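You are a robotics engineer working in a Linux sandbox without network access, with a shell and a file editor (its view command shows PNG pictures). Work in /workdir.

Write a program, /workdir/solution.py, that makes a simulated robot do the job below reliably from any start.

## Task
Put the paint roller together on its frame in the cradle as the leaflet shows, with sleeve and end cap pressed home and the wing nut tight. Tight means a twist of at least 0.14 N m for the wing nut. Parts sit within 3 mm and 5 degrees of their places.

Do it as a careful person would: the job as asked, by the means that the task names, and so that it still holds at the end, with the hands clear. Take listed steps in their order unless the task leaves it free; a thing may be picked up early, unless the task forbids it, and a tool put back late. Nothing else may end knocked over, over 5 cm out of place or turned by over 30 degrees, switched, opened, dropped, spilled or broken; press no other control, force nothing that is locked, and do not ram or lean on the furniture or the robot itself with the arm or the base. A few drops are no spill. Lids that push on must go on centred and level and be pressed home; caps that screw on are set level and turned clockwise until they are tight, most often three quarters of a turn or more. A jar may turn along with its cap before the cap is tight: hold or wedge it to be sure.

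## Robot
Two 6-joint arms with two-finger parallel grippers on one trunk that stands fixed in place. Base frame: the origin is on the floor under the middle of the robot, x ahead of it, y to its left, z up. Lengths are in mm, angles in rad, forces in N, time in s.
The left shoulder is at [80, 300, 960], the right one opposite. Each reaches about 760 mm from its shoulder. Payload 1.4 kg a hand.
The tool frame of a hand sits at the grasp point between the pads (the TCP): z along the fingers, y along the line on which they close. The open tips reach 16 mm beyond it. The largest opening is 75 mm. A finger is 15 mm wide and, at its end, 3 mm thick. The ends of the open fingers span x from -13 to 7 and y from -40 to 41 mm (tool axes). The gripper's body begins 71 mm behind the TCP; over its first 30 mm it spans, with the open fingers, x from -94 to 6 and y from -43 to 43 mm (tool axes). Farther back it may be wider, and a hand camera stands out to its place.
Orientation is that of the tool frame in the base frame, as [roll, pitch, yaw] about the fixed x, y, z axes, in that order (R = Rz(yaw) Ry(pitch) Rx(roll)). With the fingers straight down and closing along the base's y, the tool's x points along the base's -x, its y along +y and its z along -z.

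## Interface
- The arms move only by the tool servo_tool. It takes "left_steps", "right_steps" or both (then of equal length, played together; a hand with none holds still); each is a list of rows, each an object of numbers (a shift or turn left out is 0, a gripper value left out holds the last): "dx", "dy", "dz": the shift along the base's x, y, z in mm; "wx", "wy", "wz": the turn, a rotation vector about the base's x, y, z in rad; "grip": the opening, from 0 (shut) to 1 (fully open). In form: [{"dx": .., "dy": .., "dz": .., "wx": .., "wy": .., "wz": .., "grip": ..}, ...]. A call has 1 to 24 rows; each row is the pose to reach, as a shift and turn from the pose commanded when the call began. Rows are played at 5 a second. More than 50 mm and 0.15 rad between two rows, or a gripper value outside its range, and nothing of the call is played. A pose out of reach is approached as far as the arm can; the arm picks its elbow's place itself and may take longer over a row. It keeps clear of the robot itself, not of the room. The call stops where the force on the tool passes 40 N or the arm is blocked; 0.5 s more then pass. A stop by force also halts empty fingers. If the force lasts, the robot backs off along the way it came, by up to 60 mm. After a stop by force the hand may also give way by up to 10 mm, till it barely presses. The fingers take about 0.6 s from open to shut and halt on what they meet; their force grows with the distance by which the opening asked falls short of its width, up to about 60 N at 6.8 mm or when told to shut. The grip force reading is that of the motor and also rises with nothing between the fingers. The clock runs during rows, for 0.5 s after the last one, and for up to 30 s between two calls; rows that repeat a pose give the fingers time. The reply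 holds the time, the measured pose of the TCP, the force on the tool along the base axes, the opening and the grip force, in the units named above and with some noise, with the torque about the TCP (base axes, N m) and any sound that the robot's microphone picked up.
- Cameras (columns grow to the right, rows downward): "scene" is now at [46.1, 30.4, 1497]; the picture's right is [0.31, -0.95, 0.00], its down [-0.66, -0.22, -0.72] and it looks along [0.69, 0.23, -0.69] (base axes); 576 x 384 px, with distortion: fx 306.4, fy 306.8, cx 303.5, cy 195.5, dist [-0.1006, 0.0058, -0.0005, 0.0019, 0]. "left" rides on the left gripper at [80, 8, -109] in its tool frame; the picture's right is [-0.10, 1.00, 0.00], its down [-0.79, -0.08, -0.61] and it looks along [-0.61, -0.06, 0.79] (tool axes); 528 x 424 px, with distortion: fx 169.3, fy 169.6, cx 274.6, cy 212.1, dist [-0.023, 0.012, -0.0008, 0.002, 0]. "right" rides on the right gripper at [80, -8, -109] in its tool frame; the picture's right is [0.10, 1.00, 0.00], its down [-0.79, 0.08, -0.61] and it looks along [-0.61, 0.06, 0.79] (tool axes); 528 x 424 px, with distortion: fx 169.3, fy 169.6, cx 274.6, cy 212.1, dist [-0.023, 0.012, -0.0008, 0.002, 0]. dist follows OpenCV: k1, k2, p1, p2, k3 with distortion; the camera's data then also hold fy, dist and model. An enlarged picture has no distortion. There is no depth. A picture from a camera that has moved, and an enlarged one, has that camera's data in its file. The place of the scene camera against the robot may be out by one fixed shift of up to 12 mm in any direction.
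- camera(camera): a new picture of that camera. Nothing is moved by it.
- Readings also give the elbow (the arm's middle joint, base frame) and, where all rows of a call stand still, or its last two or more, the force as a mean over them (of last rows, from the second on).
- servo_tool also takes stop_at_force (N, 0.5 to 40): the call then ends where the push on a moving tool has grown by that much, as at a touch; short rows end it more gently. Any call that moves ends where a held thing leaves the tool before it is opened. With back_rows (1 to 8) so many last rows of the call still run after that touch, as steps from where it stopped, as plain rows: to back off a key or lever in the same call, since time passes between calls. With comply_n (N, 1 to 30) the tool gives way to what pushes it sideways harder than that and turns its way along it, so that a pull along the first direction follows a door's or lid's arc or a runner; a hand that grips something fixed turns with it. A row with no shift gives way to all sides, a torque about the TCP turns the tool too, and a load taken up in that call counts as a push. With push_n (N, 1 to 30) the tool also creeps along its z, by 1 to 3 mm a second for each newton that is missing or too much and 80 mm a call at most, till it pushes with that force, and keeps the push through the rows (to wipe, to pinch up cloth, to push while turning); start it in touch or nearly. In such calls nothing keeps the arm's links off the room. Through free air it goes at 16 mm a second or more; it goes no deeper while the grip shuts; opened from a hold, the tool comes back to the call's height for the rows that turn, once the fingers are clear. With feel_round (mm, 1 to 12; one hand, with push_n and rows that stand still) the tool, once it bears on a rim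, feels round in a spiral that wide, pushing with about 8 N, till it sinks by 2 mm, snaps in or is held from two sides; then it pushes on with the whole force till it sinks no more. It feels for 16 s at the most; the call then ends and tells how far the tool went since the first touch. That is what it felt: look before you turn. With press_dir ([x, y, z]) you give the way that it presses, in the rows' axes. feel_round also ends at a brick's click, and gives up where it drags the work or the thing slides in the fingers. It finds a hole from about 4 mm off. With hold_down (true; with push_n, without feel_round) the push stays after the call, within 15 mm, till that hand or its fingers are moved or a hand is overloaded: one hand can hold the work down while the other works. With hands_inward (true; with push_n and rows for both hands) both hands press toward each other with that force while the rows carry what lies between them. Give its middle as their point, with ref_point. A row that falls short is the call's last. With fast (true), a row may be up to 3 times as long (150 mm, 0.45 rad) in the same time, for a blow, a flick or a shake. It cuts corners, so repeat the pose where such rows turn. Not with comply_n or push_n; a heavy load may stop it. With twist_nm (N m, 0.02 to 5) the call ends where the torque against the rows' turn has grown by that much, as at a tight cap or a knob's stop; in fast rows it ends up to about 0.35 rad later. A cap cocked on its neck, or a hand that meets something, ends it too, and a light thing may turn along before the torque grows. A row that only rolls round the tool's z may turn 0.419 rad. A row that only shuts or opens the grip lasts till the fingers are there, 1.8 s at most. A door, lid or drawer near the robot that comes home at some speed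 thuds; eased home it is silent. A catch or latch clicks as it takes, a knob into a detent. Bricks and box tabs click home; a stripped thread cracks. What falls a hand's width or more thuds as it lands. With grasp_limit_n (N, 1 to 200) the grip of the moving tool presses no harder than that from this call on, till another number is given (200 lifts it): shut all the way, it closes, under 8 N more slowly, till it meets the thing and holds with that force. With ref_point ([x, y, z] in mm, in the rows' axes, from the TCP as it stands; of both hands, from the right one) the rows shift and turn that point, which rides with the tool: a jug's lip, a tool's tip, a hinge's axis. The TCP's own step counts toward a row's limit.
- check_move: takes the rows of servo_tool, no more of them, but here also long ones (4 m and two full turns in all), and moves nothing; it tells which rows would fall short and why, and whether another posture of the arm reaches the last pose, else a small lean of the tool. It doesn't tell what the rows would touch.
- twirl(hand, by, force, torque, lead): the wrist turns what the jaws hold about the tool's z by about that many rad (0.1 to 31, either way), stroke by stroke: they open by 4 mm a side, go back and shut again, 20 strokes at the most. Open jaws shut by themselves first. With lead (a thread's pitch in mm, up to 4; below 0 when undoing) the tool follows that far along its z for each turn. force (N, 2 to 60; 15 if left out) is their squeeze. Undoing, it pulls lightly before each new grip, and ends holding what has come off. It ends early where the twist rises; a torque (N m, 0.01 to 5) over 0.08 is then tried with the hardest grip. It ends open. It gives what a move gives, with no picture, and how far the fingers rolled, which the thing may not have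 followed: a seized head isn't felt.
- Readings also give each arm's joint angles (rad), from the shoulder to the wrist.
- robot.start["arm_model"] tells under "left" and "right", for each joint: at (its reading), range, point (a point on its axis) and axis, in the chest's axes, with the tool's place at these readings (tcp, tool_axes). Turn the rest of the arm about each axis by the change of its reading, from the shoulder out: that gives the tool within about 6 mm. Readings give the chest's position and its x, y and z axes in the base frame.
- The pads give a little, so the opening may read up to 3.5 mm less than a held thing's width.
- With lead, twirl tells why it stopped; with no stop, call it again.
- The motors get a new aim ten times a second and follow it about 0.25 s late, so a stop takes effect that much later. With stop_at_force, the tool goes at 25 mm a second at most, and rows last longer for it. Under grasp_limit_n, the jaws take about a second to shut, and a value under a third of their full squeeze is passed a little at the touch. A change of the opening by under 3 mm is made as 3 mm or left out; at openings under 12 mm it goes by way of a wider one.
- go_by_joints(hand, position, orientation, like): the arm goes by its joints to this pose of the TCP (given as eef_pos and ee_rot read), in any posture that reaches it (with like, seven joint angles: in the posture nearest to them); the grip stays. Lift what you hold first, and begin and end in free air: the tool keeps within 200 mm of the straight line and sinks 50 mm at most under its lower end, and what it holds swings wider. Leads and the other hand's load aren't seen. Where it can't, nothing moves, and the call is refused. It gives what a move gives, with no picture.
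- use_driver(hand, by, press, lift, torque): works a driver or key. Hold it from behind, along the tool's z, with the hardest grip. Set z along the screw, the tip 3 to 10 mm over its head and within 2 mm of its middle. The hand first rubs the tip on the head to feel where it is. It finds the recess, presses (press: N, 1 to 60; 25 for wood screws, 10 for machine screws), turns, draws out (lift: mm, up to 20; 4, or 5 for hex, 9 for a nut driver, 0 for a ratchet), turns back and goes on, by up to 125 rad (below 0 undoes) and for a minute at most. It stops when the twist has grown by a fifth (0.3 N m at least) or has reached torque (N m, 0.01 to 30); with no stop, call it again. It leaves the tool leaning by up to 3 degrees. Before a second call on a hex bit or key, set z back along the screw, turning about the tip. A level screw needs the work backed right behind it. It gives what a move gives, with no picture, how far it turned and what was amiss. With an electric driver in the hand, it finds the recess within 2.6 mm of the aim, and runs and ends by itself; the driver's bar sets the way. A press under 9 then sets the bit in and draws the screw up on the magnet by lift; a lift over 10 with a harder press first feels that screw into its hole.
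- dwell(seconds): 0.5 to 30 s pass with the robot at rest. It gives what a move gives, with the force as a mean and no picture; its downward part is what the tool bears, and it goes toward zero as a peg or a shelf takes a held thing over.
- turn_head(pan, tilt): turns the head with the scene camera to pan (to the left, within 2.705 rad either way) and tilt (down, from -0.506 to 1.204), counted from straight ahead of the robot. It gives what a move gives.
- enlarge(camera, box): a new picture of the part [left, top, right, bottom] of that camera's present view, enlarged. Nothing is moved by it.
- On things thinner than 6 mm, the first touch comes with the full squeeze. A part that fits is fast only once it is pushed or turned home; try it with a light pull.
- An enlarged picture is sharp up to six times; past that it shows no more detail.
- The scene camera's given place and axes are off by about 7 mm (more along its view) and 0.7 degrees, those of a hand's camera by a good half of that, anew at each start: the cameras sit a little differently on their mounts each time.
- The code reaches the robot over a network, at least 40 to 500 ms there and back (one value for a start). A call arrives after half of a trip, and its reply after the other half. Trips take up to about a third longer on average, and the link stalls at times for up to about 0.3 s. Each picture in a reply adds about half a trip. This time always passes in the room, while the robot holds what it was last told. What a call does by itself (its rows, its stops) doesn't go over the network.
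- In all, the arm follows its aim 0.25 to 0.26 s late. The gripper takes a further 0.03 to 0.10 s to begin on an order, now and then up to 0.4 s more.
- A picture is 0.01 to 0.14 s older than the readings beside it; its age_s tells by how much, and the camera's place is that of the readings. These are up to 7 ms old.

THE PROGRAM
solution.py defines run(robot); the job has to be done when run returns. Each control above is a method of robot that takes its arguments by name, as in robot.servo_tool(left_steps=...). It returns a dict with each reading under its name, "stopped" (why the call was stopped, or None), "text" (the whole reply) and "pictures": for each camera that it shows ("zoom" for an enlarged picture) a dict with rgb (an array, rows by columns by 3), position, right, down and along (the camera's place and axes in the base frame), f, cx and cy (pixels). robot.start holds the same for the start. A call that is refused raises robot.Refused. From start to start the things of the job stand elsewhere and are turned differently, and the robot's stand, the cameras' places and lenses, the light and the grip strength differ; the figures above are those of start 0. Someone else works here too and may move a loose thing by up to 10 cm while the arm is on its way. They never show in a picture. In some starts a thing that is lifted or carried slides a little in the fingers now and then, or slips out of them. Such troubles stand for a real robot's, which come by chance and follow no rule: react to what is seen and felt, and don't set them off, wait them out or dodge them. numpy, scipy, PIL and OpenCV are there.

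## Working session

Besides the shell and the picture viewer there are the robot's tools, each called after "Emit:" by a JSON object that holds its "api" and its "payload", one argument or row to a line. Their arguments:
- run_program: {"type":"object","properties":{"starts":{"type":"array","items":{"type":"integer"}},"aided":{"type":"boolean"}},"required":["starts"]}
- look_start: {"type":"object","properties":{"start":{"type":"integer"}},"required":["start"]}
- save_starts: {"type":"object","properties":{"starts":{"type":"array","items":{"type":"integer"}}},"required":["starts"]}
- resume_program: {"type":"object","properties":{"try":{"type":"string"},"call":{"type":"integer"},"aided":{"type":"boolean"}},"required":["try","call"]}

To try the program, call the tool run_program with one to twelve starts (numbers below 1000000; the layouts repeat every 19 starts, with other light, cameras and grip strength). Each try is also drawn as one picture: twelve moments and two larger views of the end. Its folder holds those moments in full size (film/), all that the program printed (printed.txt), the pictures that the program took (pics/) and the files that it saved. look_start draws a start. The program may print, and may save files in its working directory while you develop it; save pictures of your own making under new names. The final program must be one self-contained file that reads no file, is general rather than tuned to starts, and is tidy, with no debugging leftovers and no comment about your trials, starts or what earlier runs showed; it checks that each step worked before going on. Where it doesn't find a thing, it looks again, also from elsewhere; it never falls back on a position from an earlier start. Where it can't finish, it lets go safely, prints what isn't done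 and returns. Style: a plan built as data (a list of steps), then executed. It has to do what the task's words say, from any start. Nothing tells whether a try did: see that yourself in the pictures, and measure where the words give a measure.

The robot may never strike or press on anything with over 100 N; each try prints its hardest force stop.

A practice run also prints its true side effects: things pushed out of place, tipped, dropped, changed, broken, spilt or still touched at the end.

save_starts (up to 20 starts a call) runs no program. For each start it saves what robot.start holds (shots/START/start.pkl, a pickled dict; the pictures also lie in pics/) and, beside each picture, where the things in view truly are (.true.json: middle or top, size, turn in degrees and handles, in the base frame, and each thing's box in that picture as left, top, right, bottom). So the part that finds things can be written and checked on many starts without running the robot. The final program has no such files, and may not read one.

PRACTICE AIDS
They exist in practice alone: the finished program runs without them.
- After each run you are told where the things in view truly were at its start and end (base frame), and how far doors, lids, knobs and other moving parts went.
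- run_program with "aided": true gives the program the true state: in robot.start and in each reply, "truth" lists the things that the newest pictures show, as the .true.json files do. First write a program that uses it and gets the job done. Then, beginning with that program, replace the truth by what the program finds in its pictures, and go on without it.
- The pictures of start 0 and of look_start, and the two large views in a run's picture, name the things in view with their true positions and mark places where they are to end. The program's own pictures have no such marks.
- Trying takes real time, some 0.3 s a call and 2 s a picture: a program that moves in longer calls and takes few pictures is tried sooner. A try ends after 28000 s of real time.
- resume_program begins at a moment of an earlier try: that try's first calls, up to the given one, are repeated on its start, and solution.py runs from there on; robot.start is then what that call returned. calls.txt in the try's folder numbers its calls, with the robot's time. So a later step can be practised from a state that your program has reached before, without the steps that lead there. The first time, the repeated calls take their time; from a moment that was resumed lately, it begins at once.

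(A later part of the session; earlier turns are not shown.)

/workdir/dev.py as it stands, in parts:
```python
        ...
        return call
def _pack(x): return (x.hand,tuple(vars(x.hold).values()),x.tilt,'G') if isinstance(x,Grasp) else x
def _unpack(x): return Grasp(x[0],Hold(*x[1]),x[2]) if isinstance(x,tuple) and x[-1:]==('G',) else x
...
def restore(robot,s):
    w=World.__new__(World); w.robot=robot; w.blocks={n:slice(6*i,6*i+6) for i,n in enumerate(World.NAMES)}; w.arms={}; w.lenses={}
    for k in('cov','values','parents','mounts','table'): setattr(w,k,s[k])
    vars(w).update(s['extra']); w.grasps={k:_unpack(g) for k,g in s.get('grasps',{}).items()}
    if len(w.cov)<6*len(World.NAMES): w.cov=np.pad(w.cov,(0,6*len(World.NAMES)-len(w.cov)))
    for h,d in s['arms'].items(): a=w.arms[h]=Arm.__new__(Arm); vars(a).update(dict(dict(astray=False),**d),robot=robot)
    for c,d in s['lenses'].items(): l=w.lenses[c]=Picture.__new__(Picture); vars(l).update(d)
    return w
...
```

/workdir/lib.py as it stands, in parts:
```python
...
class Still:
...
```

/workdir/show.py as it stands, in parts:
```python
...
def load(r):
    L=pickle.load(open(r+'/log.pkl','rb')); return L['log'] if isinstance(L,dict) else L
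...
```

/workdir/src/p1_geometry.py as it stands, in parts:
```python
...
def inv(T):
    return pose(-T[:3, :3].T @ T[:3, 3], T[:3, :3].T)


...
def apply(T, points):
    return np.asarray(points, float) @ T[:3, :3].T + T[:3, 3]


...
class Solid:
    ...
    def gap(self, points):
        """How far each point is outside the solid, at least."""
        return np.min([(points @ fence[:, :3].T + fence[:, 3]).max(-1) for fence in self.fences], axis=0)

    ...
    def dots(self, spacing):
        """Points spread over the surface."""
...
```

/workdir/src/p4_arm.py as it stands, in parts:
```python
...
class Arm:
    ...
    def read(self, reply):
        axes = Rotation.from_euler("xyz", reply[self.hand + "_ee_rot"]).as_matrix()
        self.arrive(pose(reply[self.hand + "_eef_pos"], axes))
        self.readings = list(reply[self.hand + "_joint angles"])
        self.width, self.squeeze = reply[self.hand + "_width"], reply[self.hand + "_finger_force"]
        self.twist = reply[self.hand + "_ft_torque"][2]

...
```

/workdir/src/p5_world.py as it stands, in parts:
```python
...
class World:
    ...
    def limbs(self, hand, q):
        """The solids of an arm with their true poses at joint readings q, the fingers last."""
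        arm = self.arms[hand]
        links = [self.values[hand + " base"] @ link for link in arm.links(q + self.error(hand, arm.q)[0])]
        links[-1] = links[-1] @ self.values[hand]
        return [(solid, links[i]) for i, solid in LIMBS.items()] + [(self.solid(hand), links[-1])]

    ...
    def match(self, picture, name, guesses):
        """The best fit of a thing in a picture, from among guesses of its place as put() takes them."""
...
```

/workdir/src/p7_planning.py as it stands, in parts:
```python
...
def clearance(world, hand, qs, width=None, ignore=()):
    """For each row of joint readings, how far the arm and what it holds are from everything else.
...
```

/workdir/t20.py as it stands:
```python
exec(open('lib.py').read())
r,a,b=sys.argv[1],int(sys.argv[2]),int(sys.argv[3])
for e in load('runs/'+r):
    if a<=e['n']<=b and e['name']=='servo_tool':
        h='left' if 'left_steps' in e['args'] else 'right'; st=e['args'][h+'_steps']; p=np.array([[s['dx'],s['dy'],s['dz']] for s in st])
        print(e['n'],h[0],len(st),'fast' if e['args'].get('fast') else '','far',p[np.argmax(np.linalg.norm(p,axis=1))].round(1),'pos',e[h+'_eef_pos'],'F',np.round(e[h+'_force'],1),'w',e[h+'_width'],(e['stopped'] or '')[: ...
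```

```bash
cd /workdir && tail -8 runs/041_start30/notes.txt | cut -c1-200; python3 t20.py 041_start30 183 212 2>&1 | cut -c1-200; python3 show.py 'runs/041_start30' '185-215' v/m2.png 4 0.7 : x
```

```text
[171 t274] ### [-3.31  0.2  19.98] [ 1.08 -0.11] [('sleeve', 0.81), ('end cap', 0.87), ('sleeve', 0.83), ('end cap', 0.7)]
[180 t282] ### [-0.47  0.44 19.19] [0.45 0.01] [('sleeve', 0.8), ('end cap', 0.86), ('sleeve', 0.81), ('end cap', 0.71)]
[183 t284] ### [-0.95  0.31  6.83] [0.34 0.02] [('sleeve', 0.82), ('end cap', 0.89), ('sleeve', 0.84), ('end cap', 0.78)]
[186 t286] ### [0.47 0.15 1.26] [0.15 0.07] [('sleeve', 0.78), ('end cap', 0.89), ('sleeve', 0.84), ('end cap', 0.83)]
[188 t286] ### [0.49 0.18 1.28] [0.14 0.06] [('sleeve', 0.83), ('end cap', 0.89), ('sleeve', 0.86), ('end cap', 0.8)]
[188 t286] ### truth {'name': 'roller sleeve', 'centre': [439.0, 278.0, 790.0], 'size': [56.0, 56.0, 100.0], 'yaw': -161.0, 'tilt': 0, 'foot_top_z': [740.0, 840.0]} {'name': 'roller end cap', 'centre'
[192 t292] > put_back (end cap)
[192 t292] > set_down (end cap,T[451.  65. 740.])
184 l 3  far [0.7 0.3 6. ] pos [430.1, 278.5, 854.6] F [ 0.3 -0.8  0.3] w 68.0 
189 l 3  far [ 11.5  -3.7 -10. ] pos [434.0, 278.4, 849.3] F [ 2.6  0.2 -1.5] w 68.0 
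190 l 6  far [ 2.4  0.3 -3.1] pos [434.0, 278.9, 849.2] F [-0.1  0.   0. ] w 42.9 
191 l 8  far [ 1.   1.6 52.6] pos [429.7, 279.6, 889.2] F [ 0.5  0.3 -2.2] w 42.9 
193 l 12  far [   1.3 -205.7  -85.9] pos [460.6, 160.0, 857.6] F [0.1 5.  1.7] w 42.9 
196 l 16  far [20.5 80.9 31.3] pos [459.9, 165.1, 824.2] F [0.1 1.9 1.6] w 42.9 
197 l 6  far [18.2 49.2 31.8] pos [460.1, 165.0, 824.2] F [-0.7  0.7  1.6] w 42.9 
198 l 7  far [-39.3 -99.3 -60.1] pos [460.2, 165.0, 824.2] F [0.6 1.3 0.9] w 42.9 
199 l 7  far [ -40.2 -100.3  -61.8] pos [460.3, 165.0, 824.2] F [0.2 2.1 1.5] w 42.9 
200 l 7  far [ -41.4 -101.2  -62.9] pos [460.4, 164.9, 824.2] F [0.1 0.7 0.5] w 42.9 
201 l 7  far [ -42.2 -102.2  -64.6] pos [460.5, 164.7, 824.2] F [0.1 0.6 1.6] w 42.9 
202 l 7  far [ -42.6 -103.2  -65.4] pos [460.5, 164.7, 824.2] F [-0.5  1.3  1.1] w 42.9 
203 l 7  far [ -43.6 -103.8  -66.5] pos [460.6, 164.7, 824.1] F [-0.5  1.   2.2] w 42.9 
204 l 7  far [ -43.7 -104.7  -67.3] pos [460.7, 164.7, 824.1] F [0.  1.1 1.6] w 42.9 
205 l 7  far [ -45.1 -104.4  -69.7] pos [460.7, 164.6, 824.1] F [-0.2  2.1  1.1] w 42.9 
206 l 7  far [ -46.2 -103.5  -72.3] pos [460.8, 164.6, 824.1] F [-0.8  1.5  1.2] w 42.9 
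207 l 7  far [ -47.4 -102.6  -74.9] pos [460.8, 164.6, 824.1] F [-0.7  1.8  1.3] w 42.9 
208 l 7  far [ -47.7 -102.4  -75.6] pos [460.8, 164.6, 824.0] F [0.6 2.5 0.3] w 42.9 
209 l 8  far [ 3.3 49.  20.1] pos [454.9, 209.9, 822.1] F [-0.7 -0.2 -1.2] w 42.9 
210 l 4  far [ 1.  43.1 18. ] pos [457.6, 252.0, 834.6] F [ 0.6 -0.5 -0.5] w 68.0 
211 l 7  far [ 3.4 43.8 81. ] pos [458.9, 296.8, 911.7] F [ 0.4 -0.8 -2.2] w 68.0 
```

View /workdir/v/m2.png

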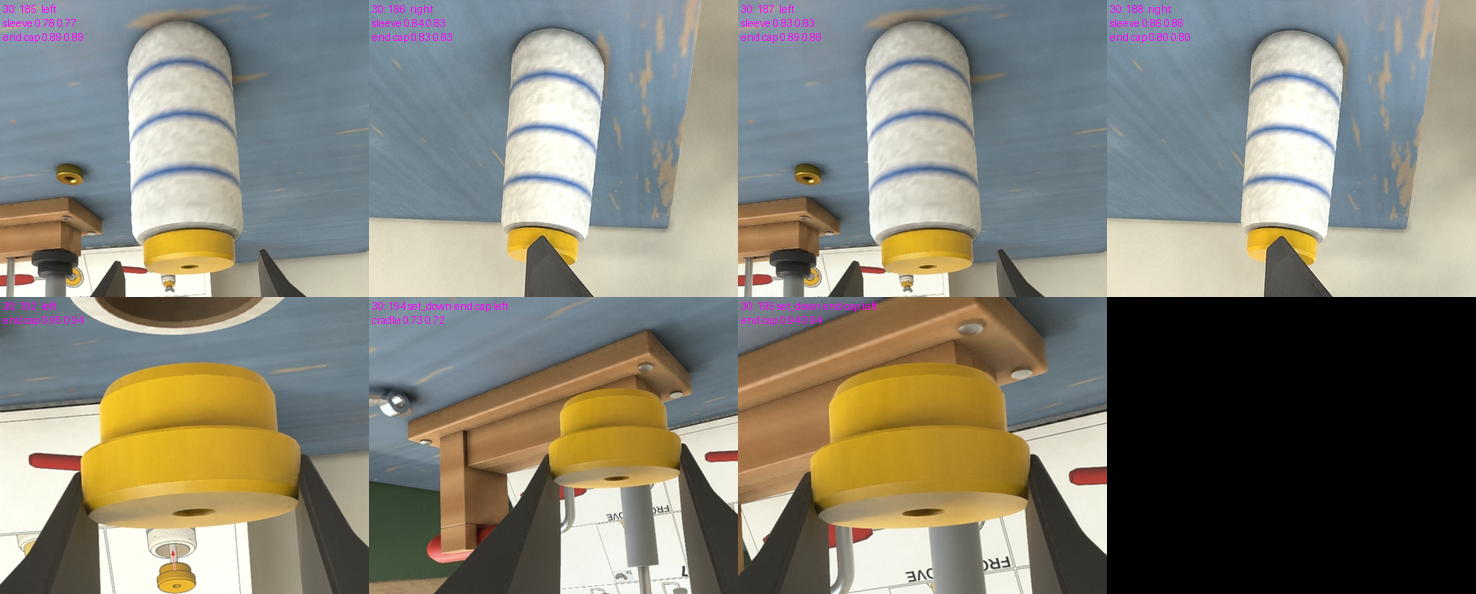

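```bash
cd /workdir && python3 - <<'E'
import glob,re,collections
from show import load
L=load('runs/041_start30')
for e in L:
    if e['n'] in(193,198): print(e['n'],{k:v for k,v in e.items() if k in('stopped',)},'\n',e['text'][:900],'\n')
print([k for k in e if k not in('pictures',)])
C=collections.defaultdict(list)
for r in sorted(glob.glob('runs/024_*'))+['runs/028_start31']:
    for e in load(r):
        if e['name'] in('servo_tool','go_by_joints'):
            for l in e['text'].splitlines():
                if not re.match(r'(clock|left_|right_|chest|head pan)',l): C[re.sub(r'-?[\d.]+','#',l)[:260]].append((r[-2:],e['n']))
for k,v in C.items(): print(len(v),k,v[:14])
E
```

```text
193 {'stopped': None} 
 clock: 295.3
left_eef_pos: [460.6, 160.0, 857.6]
left_ee_rot: [3.082, 0.682, 2.655]
left_force: [0.1, 5.0, 1.7]
left_ft_torque: [-0.33, 0.07, -0.15]
left_width: 42.9
left_finger_force: 20.8
left_joint angles: [0.333, 0.297, 0.0, 2.105, 0.056, 1.532, -0.12]
left_elbow: [152.0, 268.0, 1212.0]
left hand out of reach, approached as far as the arm can: row 8 (row 8: the arm would meet the other arm; short by 29.0 mm and 0.052 rad)
right_eef_pos: [375.2, 132.0, 949.8]
right_ee_rot: [-3.119, 1.156, -1.824]
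right_force: [-0.5, -5.1, 0.9]
right_ft_torque: [0.03, 0.04, -0.15]
right_width: 74.9
right_finger_force: 0.1
right_joint angles: [0.829, 0.387, 0.0, 1.894, -0.253, 1.148, -0.209]
right_elbow: [140.9, -212.0, 1204.1]
left joints allow a turn about the tool's z of: [0.0, -2.269]
chest position: [-0.1, -0.1, 960.1]
chest axes: [[1.0, 0.0, 0.0], [0.0, 1.0, 0.0], [0.0, 0.0, 1.0]]
head pan, tilt:  

198 {'stopped': None} 
 clock: 300.4
left_eef_pos: [460.2, 165.0, 824.2]
left_ee_rot: [3.119, 0.67, 2.679]
left_force: [0.6, 1.3, 0.9]
left_ft_torque: [-0.13, 0.05, -0.05]
left_width: 42.9
left_finger_force: 21.1
left_joint angles: [0.309, 0.379, 0.0, 2.149, -0.052, 1.497, -0.12]
left_elbow: [171.9, 264.0, 1205.0]
left hand out of reach, approached as far as the arm can: row 1 (row 1: the arm would meet the other arm; short by 41.0 mm and 0.087 rad)
right_eef_pos: [372.5, 140.2, 958.5]
right_ee_rot: [-3.086, 1.197, -1.766]
right_force: [-1.1, -2.4, 0.1]
right_ft_torque: [0.05, 0.0, -0.08]
right_width: 74.9
right_finger_force: 0.1
right_joint angles: [0.836, 0.389, 0.0, 1.894, -0.295, 1.127, -0.209]
right_elbow: [140.1, -211.0, 1204.0]
left joints allow a turn about the tool's z of: [0.0, -2.269]
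chest position: [-0.1, -0.1, 960.1]
chest axes: [[1.0, 0.0, 0.0], [0.0, 1.0, 0.0], [0.0, 0.0, 1.0]]
head pan, tilt: [ 

['stopped', 'text', 'clock', 'left_eef_pos', 'left_ee_rot', 'left_force', 'left_ft_torque', 'left_width', 'left_finger_force', 'left_joint angles', 'left_elbow', 'right_eef_pos', 'right_ee_rot', 'right_force', 'right_ft_torque', 'right_width', 'right_finger_force', 'right_joint angles', 'right_elbow', "left joints allow a turn about the tool's z of", 'chest position', 'chest axes', 'head pan, tilt', 'truth', 'name', 'args', 'tag', 'n', 'fits', 'aim']
3632 left joints allow a turn about the tool's z of: [#, #] [('19', 1), ('19', 10), ('19', 12), ('19', 14), ('19', 31), ('19', 33), ('19', 35), ('19', 36), ('19', 37), ('19', 38), ('19', 39), ('19', 40), ('19', 41), ('19', 42)]
1784 right joints allow a turn about the tool's z of: [#, #] [('19', 3), ('19', 16), ('19', 18), ('19', 20), ('19', 65), ('19', 176), ('19', 190), ('19', 231), ('19', 289), ('19', 319), ('19', 333), ('19', 359), ('20', 3), ('20', 18)]
16 heard: snap [('19', 327), ('20', 332), ('21', 198), ('22', 257), ('22', 389), ('28', 164), ('29', 314), ('29', 376), ('30', 195), ('31', 212), ('31', 274), ('32', 263), ('32', 381), ('33', 323)]
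543 stops so far: # [('20', 291), ('20', 294), ('20', 297), ('20', 298), ('20', 299), ('20', 300), ('20', 301), ('20', 302), ('20', 306), ('20', 309), ('20', 310), ('20', 311), ('20', 312), ('20', 313)]
10 stopped in row # (left hand): the arm was blocked (hand on something outside); the commanded pose is now the measured one [('20', 291), ('22', 412), ('22', 416), ('22', 448), ('29', 397), ('31', 302), ('31', 339), ('31', 371), ('33', 391), ('33', 395)]
996 stops so far: #, the hardest at # N [('20', 535), ('20', 536), ('20', 537), ('22', 597), ('22', 598), ('22', 599), ('22', 600), ('22', 602), ('22', 604), ('22', 606), ('22', 608), ('22', 609), ('22', 611), ('22', 614)]
2 stopped in row # (right hand): the force on the tool passed its limit at # N (the readings are from after the stop); the commanded pose is now the measured one [('20', 535), ('33', 516)]
2 stopped in row # (left hand): the force on the tool passed its limit at # N (the readings are from after the stop); the commanded pose is now the measured one [('22', 597), ('29', 412)]
1 right hand out of reach, approached as far as the arm can: row # (row #: the arm can't take that pose from this posture; short by # mm and # rad) [('22', 1015)]
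3 stopped in row # (left hand): the held thing left the tool; the commanded pose is now the measured one [('29', 197), ('29', 464), ('30', 757)]
5 stopped in row # (right hand): the arm was blocked (hand on something outside); the commanded pose is now the measured one [('32', 451), ('32', 480), ('32', 515), ('32', 555), ('32', 589)]
1 heard: thud, thud [('33', 976)]
13 the right forearm leant on something, up to # N [('34', 542), ('34', 544), ('34', 545), ('34', 546), ('34', 547), ('34', 548), ('34', 549), ('34', 550), ('34', 551), ('34', 552), ('34', 553), ('34', 554), ('34', 555)]
```

```bash
cd /workdir && python3 - <<'E'
import glob,re,collections
from show import load
for r in sorted(glob.glob('runs/02[4-9]_*')+glob.glob('runs/0[34]?_*')):
    try: L=load(r)
    except Exception: continue
    out=[]
    for i,e in enumerate(L):
        if 'heard' in e['text']:
            h=[k for k in e['args'] if k.endswith('_steps')]
            out.append(f"{e['n']}:{e['tag']}:{e['name']}{'/fast' if e['args'].get('fast') else ''}/{len(e['args'][h[0]]) if h else ''}:{e.get('heard')}")
    if out: print(r[5:],out)
E
sed -n '/> press (end cap/,+8p' runs/024_start31/notes.txt | head -10 | cut -c1-120; python3 t20.py 024_start31 270 292 | cut -c1-140;  python3 t20.py 024_start32 376 392 | cut -c1-140
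```

```text
024_start19 ['327:press sleeve:servo_tool/fast/6:snap']
024_start20 ['332:press sleeve:servo_tool/7:snap']
024_start21 ['198:press sleeve:servo_tool/fast/6:snap']
024_start22 ['257:press sleeve:servo_tool/fast/6:snap', '389:press end cap:servo_tool/6:snap']
024_start28 ['164:press sleeve:servo_tool/fast/6:snap']
024_start29 ['314:press sleeve:servo_tool/fast/6:snap', '376:press end cap:servo_tool/7:snap']
024_start30 ['195:press sleeve:servo_tool/fast/6:snap']
024_start31 ['212:press sleeve:servo_tool/fast/6:snap', '274:press end cap:servo_tool/6:snap']
024_start32 ['263:press sleeve:servo_tool/fast/6:snap', '381:press end cap:servo_tool/7:snap']
024_start33 ['323:press sleeve:servo_tool/fast/6:snap', '376:press end cap:servo_tool/6:snap', '976:pick wing nut:servo_tool/5:thud, thud']
024_start34 ['268:press sleeve:servo_tool/fast/6:snap']
026_start31 ['388:press end cap:servo_tool/fast/6:snap']
029_start31 ['303:press end cap:servo_tool/6:snap']
036_start30 ['186:press sleeve:servo_tool/fast/6:snap']
[267 t427] > press (end cap,24)
[273 t441]    at [ -0.12   0.03 150.63] lean [-0.19  0.36] w 33.00
[276 t445]    at [ -0.08   0.05 150.58] lean [-0.3  0.3] w 24.10
[285 t455]    at [ -0.07   0.06 150.55] lean [-0.31  0.27] w 24.10
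[288 t458]    at [ -0.03   0.07 150.51] lean [-0.42  0.22] w 24.10
[292 t463]     measure = 1.41
[296 t468]     measure = 1.29
[300 t473]     measure = 1.42
[302 t477] STOP stopped in row 5 (left hand): the arm was blocked (hand on something outside); the commanded pose is now
[312 t494] > press (end cap,24)
270 r 17  far [207.  287.2   1.2] pos [425.3, -38.2, 1005.1] F [-1.5 -1.9 -0.7] w 74.8 
274 l 6  far [  5.1   2.  -26.7] pos [510.0, 98.9, 932.1] F [ 4.3 -1.2  1. ] w 24.1 
277 l 3  far [-5.   6.2 13.5] pos [509.5, 99.9, 937.4] F [-3.   1.  -0.1] w 24.1 
278 l 3  far [  0.5   4.1 -10. ] pos [510.3, 100.0, 934.7] F [-3.4  0.9 -2. ] w 24.1 
279 l 3  far [-3.9  3.  19.3] pos [508.2, 100.0, 934.2] F [ 3.3 -0.9  0. ] w 24.1 
280 l 3  far [ 9.8 -0.4 23.9] pos [509.8, 100.0, 935.3] F [ 3.  -1.   0.8] w 24.1 
281 l 3  far [1.3 0.9 0.3] pos [510.0, 100.0, 935.3] F [ 0.4 -0.5  0.5] w 24.1 
282 l 3  far [-5.5  1.5 -0.9] pos [509.4, 100.5, 935.2] F [-1.3  1.1 -1. ] w 24.1 
283 l 3  far [-0.8 -0.6 -0. ] pos [509.5, 100.8, 935.2] F [-0.6  0.1 -0.1] w 24.1 
286 l 3  far [-2.1 -4.2  0.5] pos [509.0, 100.0, 935.2] F [-0.7  0.1 -0.2] w 24.1 
289 l 6  far [ -1.2   0.2 -17.2] pos [508.5, 100.1, 930.8] F [-3.   0.9  0.2] w 24.1 
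290 l 6 fast far [-36.8  19.9 -54.9] pos [509.0, 100.6, 930.9] F [-2.9  1.3 -1.4] w 24.1 
376 r 3  far [ 5.9  5.6 -0.1] pos [509.2, -59.1, 979.9] F [-3.2 -2.  -0.1] w 35.9 
377 l 3  far [ -4.4   4.8 -23. ] pos [432.1, 73.7, 1011.9] F [ 0.7 -0.4  0.9] w 74.5 
381 r 7  far [ -1.5   2.4 -27.1] pos [509.7, -56.4, 932.7] F [4.8 2.4 1. ] w 24.0 
384 r 3  far [-4.1 -4.4 18.2] pos [509.6, -57.2, 937.8] F [-3.3 -2.  -1.1] w 24.0 
385 r 3  far [ -3.3   2.1 -15.7] pos [511.0, -55.6, 936.6] F [-2.5 -1.8 -0.9] w 24.0 
386 r 3  far [-5.1 -1.2 -1.8] pos [509.2, -56.4, 937.8] F [-1.5 -0.9 -1.4] w 24.0 
387 r 3  far [ -1.6  -1.7 -16.1] pos [510.9, -56.8, 935.5] F [-1.5 -1.9 -1.7] w 24.0 
388 r 3  far [-5.1  1.8 -2.4] pos [509.1, -57.1, 935.3] F [-3.6 -1.9 -1.2] w 24.0 
389 r 3  far [3.5 6.7 1.7] pos [510.5, -56.5, 936.1] F [-2.2 -0.9 -1.4] w 24.0 
390 r 3  far [-4.6  2.   0. ] pos [509.9, -56.5, 937.1] F [-1.9 -1.5 -1.2] w 24.0 
391 r 3  far [-5.  -2.6 -6.7] pos [509.4, -56.2, 936.9] F [ 1.3  1.7 -0.1] w 24.0 
392 r 3  far [ 0.2 -0.5  0.1] pos [509.6, -56.4, 936.9] F [-1.4 -0.5 -0.4] w 24.0 
```

```bash
cd /workdir; cat >> lib.py <<'E'
def world_at(r,n):
    """saved world at or before call n, with the arms as read at n"""
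    D=pickle.load(open(f'/workdir/runs/{r}/log.pkl','rb')); key=max([k for k in D['states'] if k[0]<=n],key=lambda k:k[0]); st,args=pickle.loads(D['states'][key])
    src=open('/workdir/dev.py').read(); exec(src[src.index('def _pack'):src.index('_init=')],globals())
    w=restore(Still(D['start']),st); e=[e for e in D['log'] if e['n']<=n and 'left_eef_pos' in e][-1]
    for a in w.arms.values(): a.read(e)
    return w,D
E
python3 - <<'E'
from lib import *
w,D=world_at('041_start30',193)
def pair(w):
    A=w.limbs('left',w.arms['left'].q); B=w.limbs('right',w.arms['right'].q); N=['upper','fore','wrist','palm','fingers']
    return sorted([(round(float(b.gap(apply(inv(Tb)@Ta,a.dots(8))).min())),N[i],N[j]) for i,(a,Ta) in enumerate(A) for j,(b,Tb) in enumerate(B)])[:4]
print(pair(w), clearance(w,'left',[w.arms['left'].q]))
for e in D['log']:
    if 'left_eef_pos' in e and e['n'] in(191,193,196,197,198,208):
        for a in w.arms.values(): a.read(e)
        print(e['n'],pair(w),e['right_eef_pos'],e['right_force'])
L=load('runs/024_start34')
for e in L:
    if 'leant' in e['text'] and e['n']<547: print(e['n'],e['tag'],[l for l in e['text'].splitlines() if 'leant' in l],e['right_eef_pos'],e['right_elbow'],e['left_eef_pos'],e['right_force'],e['left_force'])
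E
sed -n '/> mount (wing nut/,$p' runs/024_start34/notes.txt | head -40 | cut -c1-150
```

```text
[(-2, 'fingers', 'fingers'), (5, 'palm', 'fingers'), (19, 'wrist', 'fingers'), (20, 'fore', 'fingers')] [-1.6]
191 [(72, 'fore', 'fingers'), (76, 'wrist', 'fingers'), (80, 'fore', 'palm'), (81, 'fingers', 'fingers')] [371.5, 141.0, 962.1] [-1.1, -2.1, 0.1]
193 [(-2, 'fingers', 'fingers'), (5, 'palm', 'fingers'), (19, 'wrist', 'fingers'), (20, 'fore', 'fingers')] [375.2, 132.0, 949.8] [-0.5, -5.1, 0.9]
196 [(-1, 'palm', 'fingers'), (1, 'fingers', 'fingers'), (15, 'wrist', 'fingers'), (22, 'fore', 'fingers')] [372.4, 140.2, 958.5] [-0.9, -3.0, -0.2]
197 [(-1, 'palm', 'fingers'), (1, 'fingers', 'fingers'), (15, 'wrist', 'fingers'), (22, 'fore', 'fingers')] [372.4, 140.2, 958.5] [-1.0, -2.1, -0.2]
198 [(-1, 'palm', 'fingers'), (1, 'fingers', 'fingers'), (15, 'wrist', 'fingers'), (22, 'fore', 'fingers')] [372.5, 140.2, 958.5] [-1.1, -2.4, 0.1]
208 [(-2, 'palm', 'fingers'), (1, 'fingers', 'fingers'), (15, 'wrist', 'fingers'), (22, 'fore', 'fingers')] [372.7, 140.2, 958.4] [-1.0, -2.1, -0.3]
542 pick wing nut ['the right forearm leant on something, up to 6 N'] [524.5, -53.7, 781.5] [297.9, -203.0, 1077.0] [226.3, 322.2, 1008.8] [-5.8, -2.1, 1.4] [0.3, -0.7, 0.7]
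544 pick wing nut ['the right forearm leant on something, up to 14 N'] [527.3, -53.8, 780.9] [298.0, -204.0, 1078.0] [226.3, 322.2, 1008.8] [1.3, 0.5, 0.9] [0.5, -0.1, 1.2]
545 pick wing nut ['the right forearm leant on something, up to 17 N'] [529.5, -53.0, 780.4] [297.1, -204.0, 1079.0] [226.2, 322.2, 1008.7] [-3.3, -0.4, 0.8] [1.6, 0.0, 0.4]
546 pick wing nut ['the right forearm leant on something, up to 15 N'] [533.6, -52.8, 778.8] [296.0, -205.0, 1081.1] [226.1, 322.2, 1008.6] [1.1, 0.7, 0.4] [1.4, -0.5, 1.1]
[536 t722] > mount (wing nut)
[536 t722] > survey ()
[539 t732]     choose = (r/14.5/-92,T[439. -10. 749.])
[539 t732] > pick (wing nut,r/14.5/-92,T[518. -72. 749.])
[556 t771]   unseen wing nut right
[556 t771] TROUBLE the wing nut has moved
[556 t771] > recover ()
[558 t780] > mount (wing nut)
[558 t780] > survey ()
[559 t780]   unseen wing nut scene
[560 t780]   unseen wing nut scene
[561 t780]     choose = (r/8*/116,T[439. -10. 749.])
[561 t780] > pick (wing nut,r/8*/116,T[526. -72. 749.])
[581 t823]    held [-0.27 -1.14  2.08  2.94  2.95 -0.49] w 12.50
[581 t823] > set_down (wing nut,T[439. -10. 749.])
[592 t838] > survey ()
[605 t843]   unseen wing nut scene
[627 t922] TROUBLE no hand can get at the wing nut
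[627 t922] > recover ()
[627 t922] > mount (wing nut)
[627 t922] > survey ()
[628 t922] TROUBLE no hand can get at the wing nut
[628 t922] > recover ()
[628 t922] > mount (wing nut)
[628 t922] > survey ()
[629 t922] TROUBLE no hand can get at the wing nut
[629 t922] > recover ()
[629 t922] > mount (wing nut)
[629 t922] > survey ()
[630 t922] TROUBLE no hand can get at the wing nut
[630 t922] > recover ()
```

```bash
cd /workdir; ls; wc -l src/*
```

```text
build.py
dev.py
dimfit.py
dimfit2.py
ed.py
fingerD.pkl
fingerD2.pkl
fingerfit.py
lib.py
montage.py
old
pics
runs
shots
show.py
solution.py
src
start0
t10.py
t11.py
t12.py
t13.py
t14.py
t15.py
t16.py
t17.py
t18.py
t19.py
t20.py
t21.py
t22.py
t5.py
t6.py
t7.pkl
t7.py
t8.py
t9.py
v
x1.py
x2.py
x3.py
x4.py
x5.py
x6.py
x7.py
x8.py
x9.py
xlib.py
  184 src/p1_geometry.py
  138 src/p2_shapes.py
  166 src/p3_vision.py
  197 src/p4_arm.py
  210 src/p5_world.py
  142 src/p6_survey.py
  269 src/p7_planning.py
  355 src/p8_skills.py
  225 src/p9_job.py
 1886 total
```

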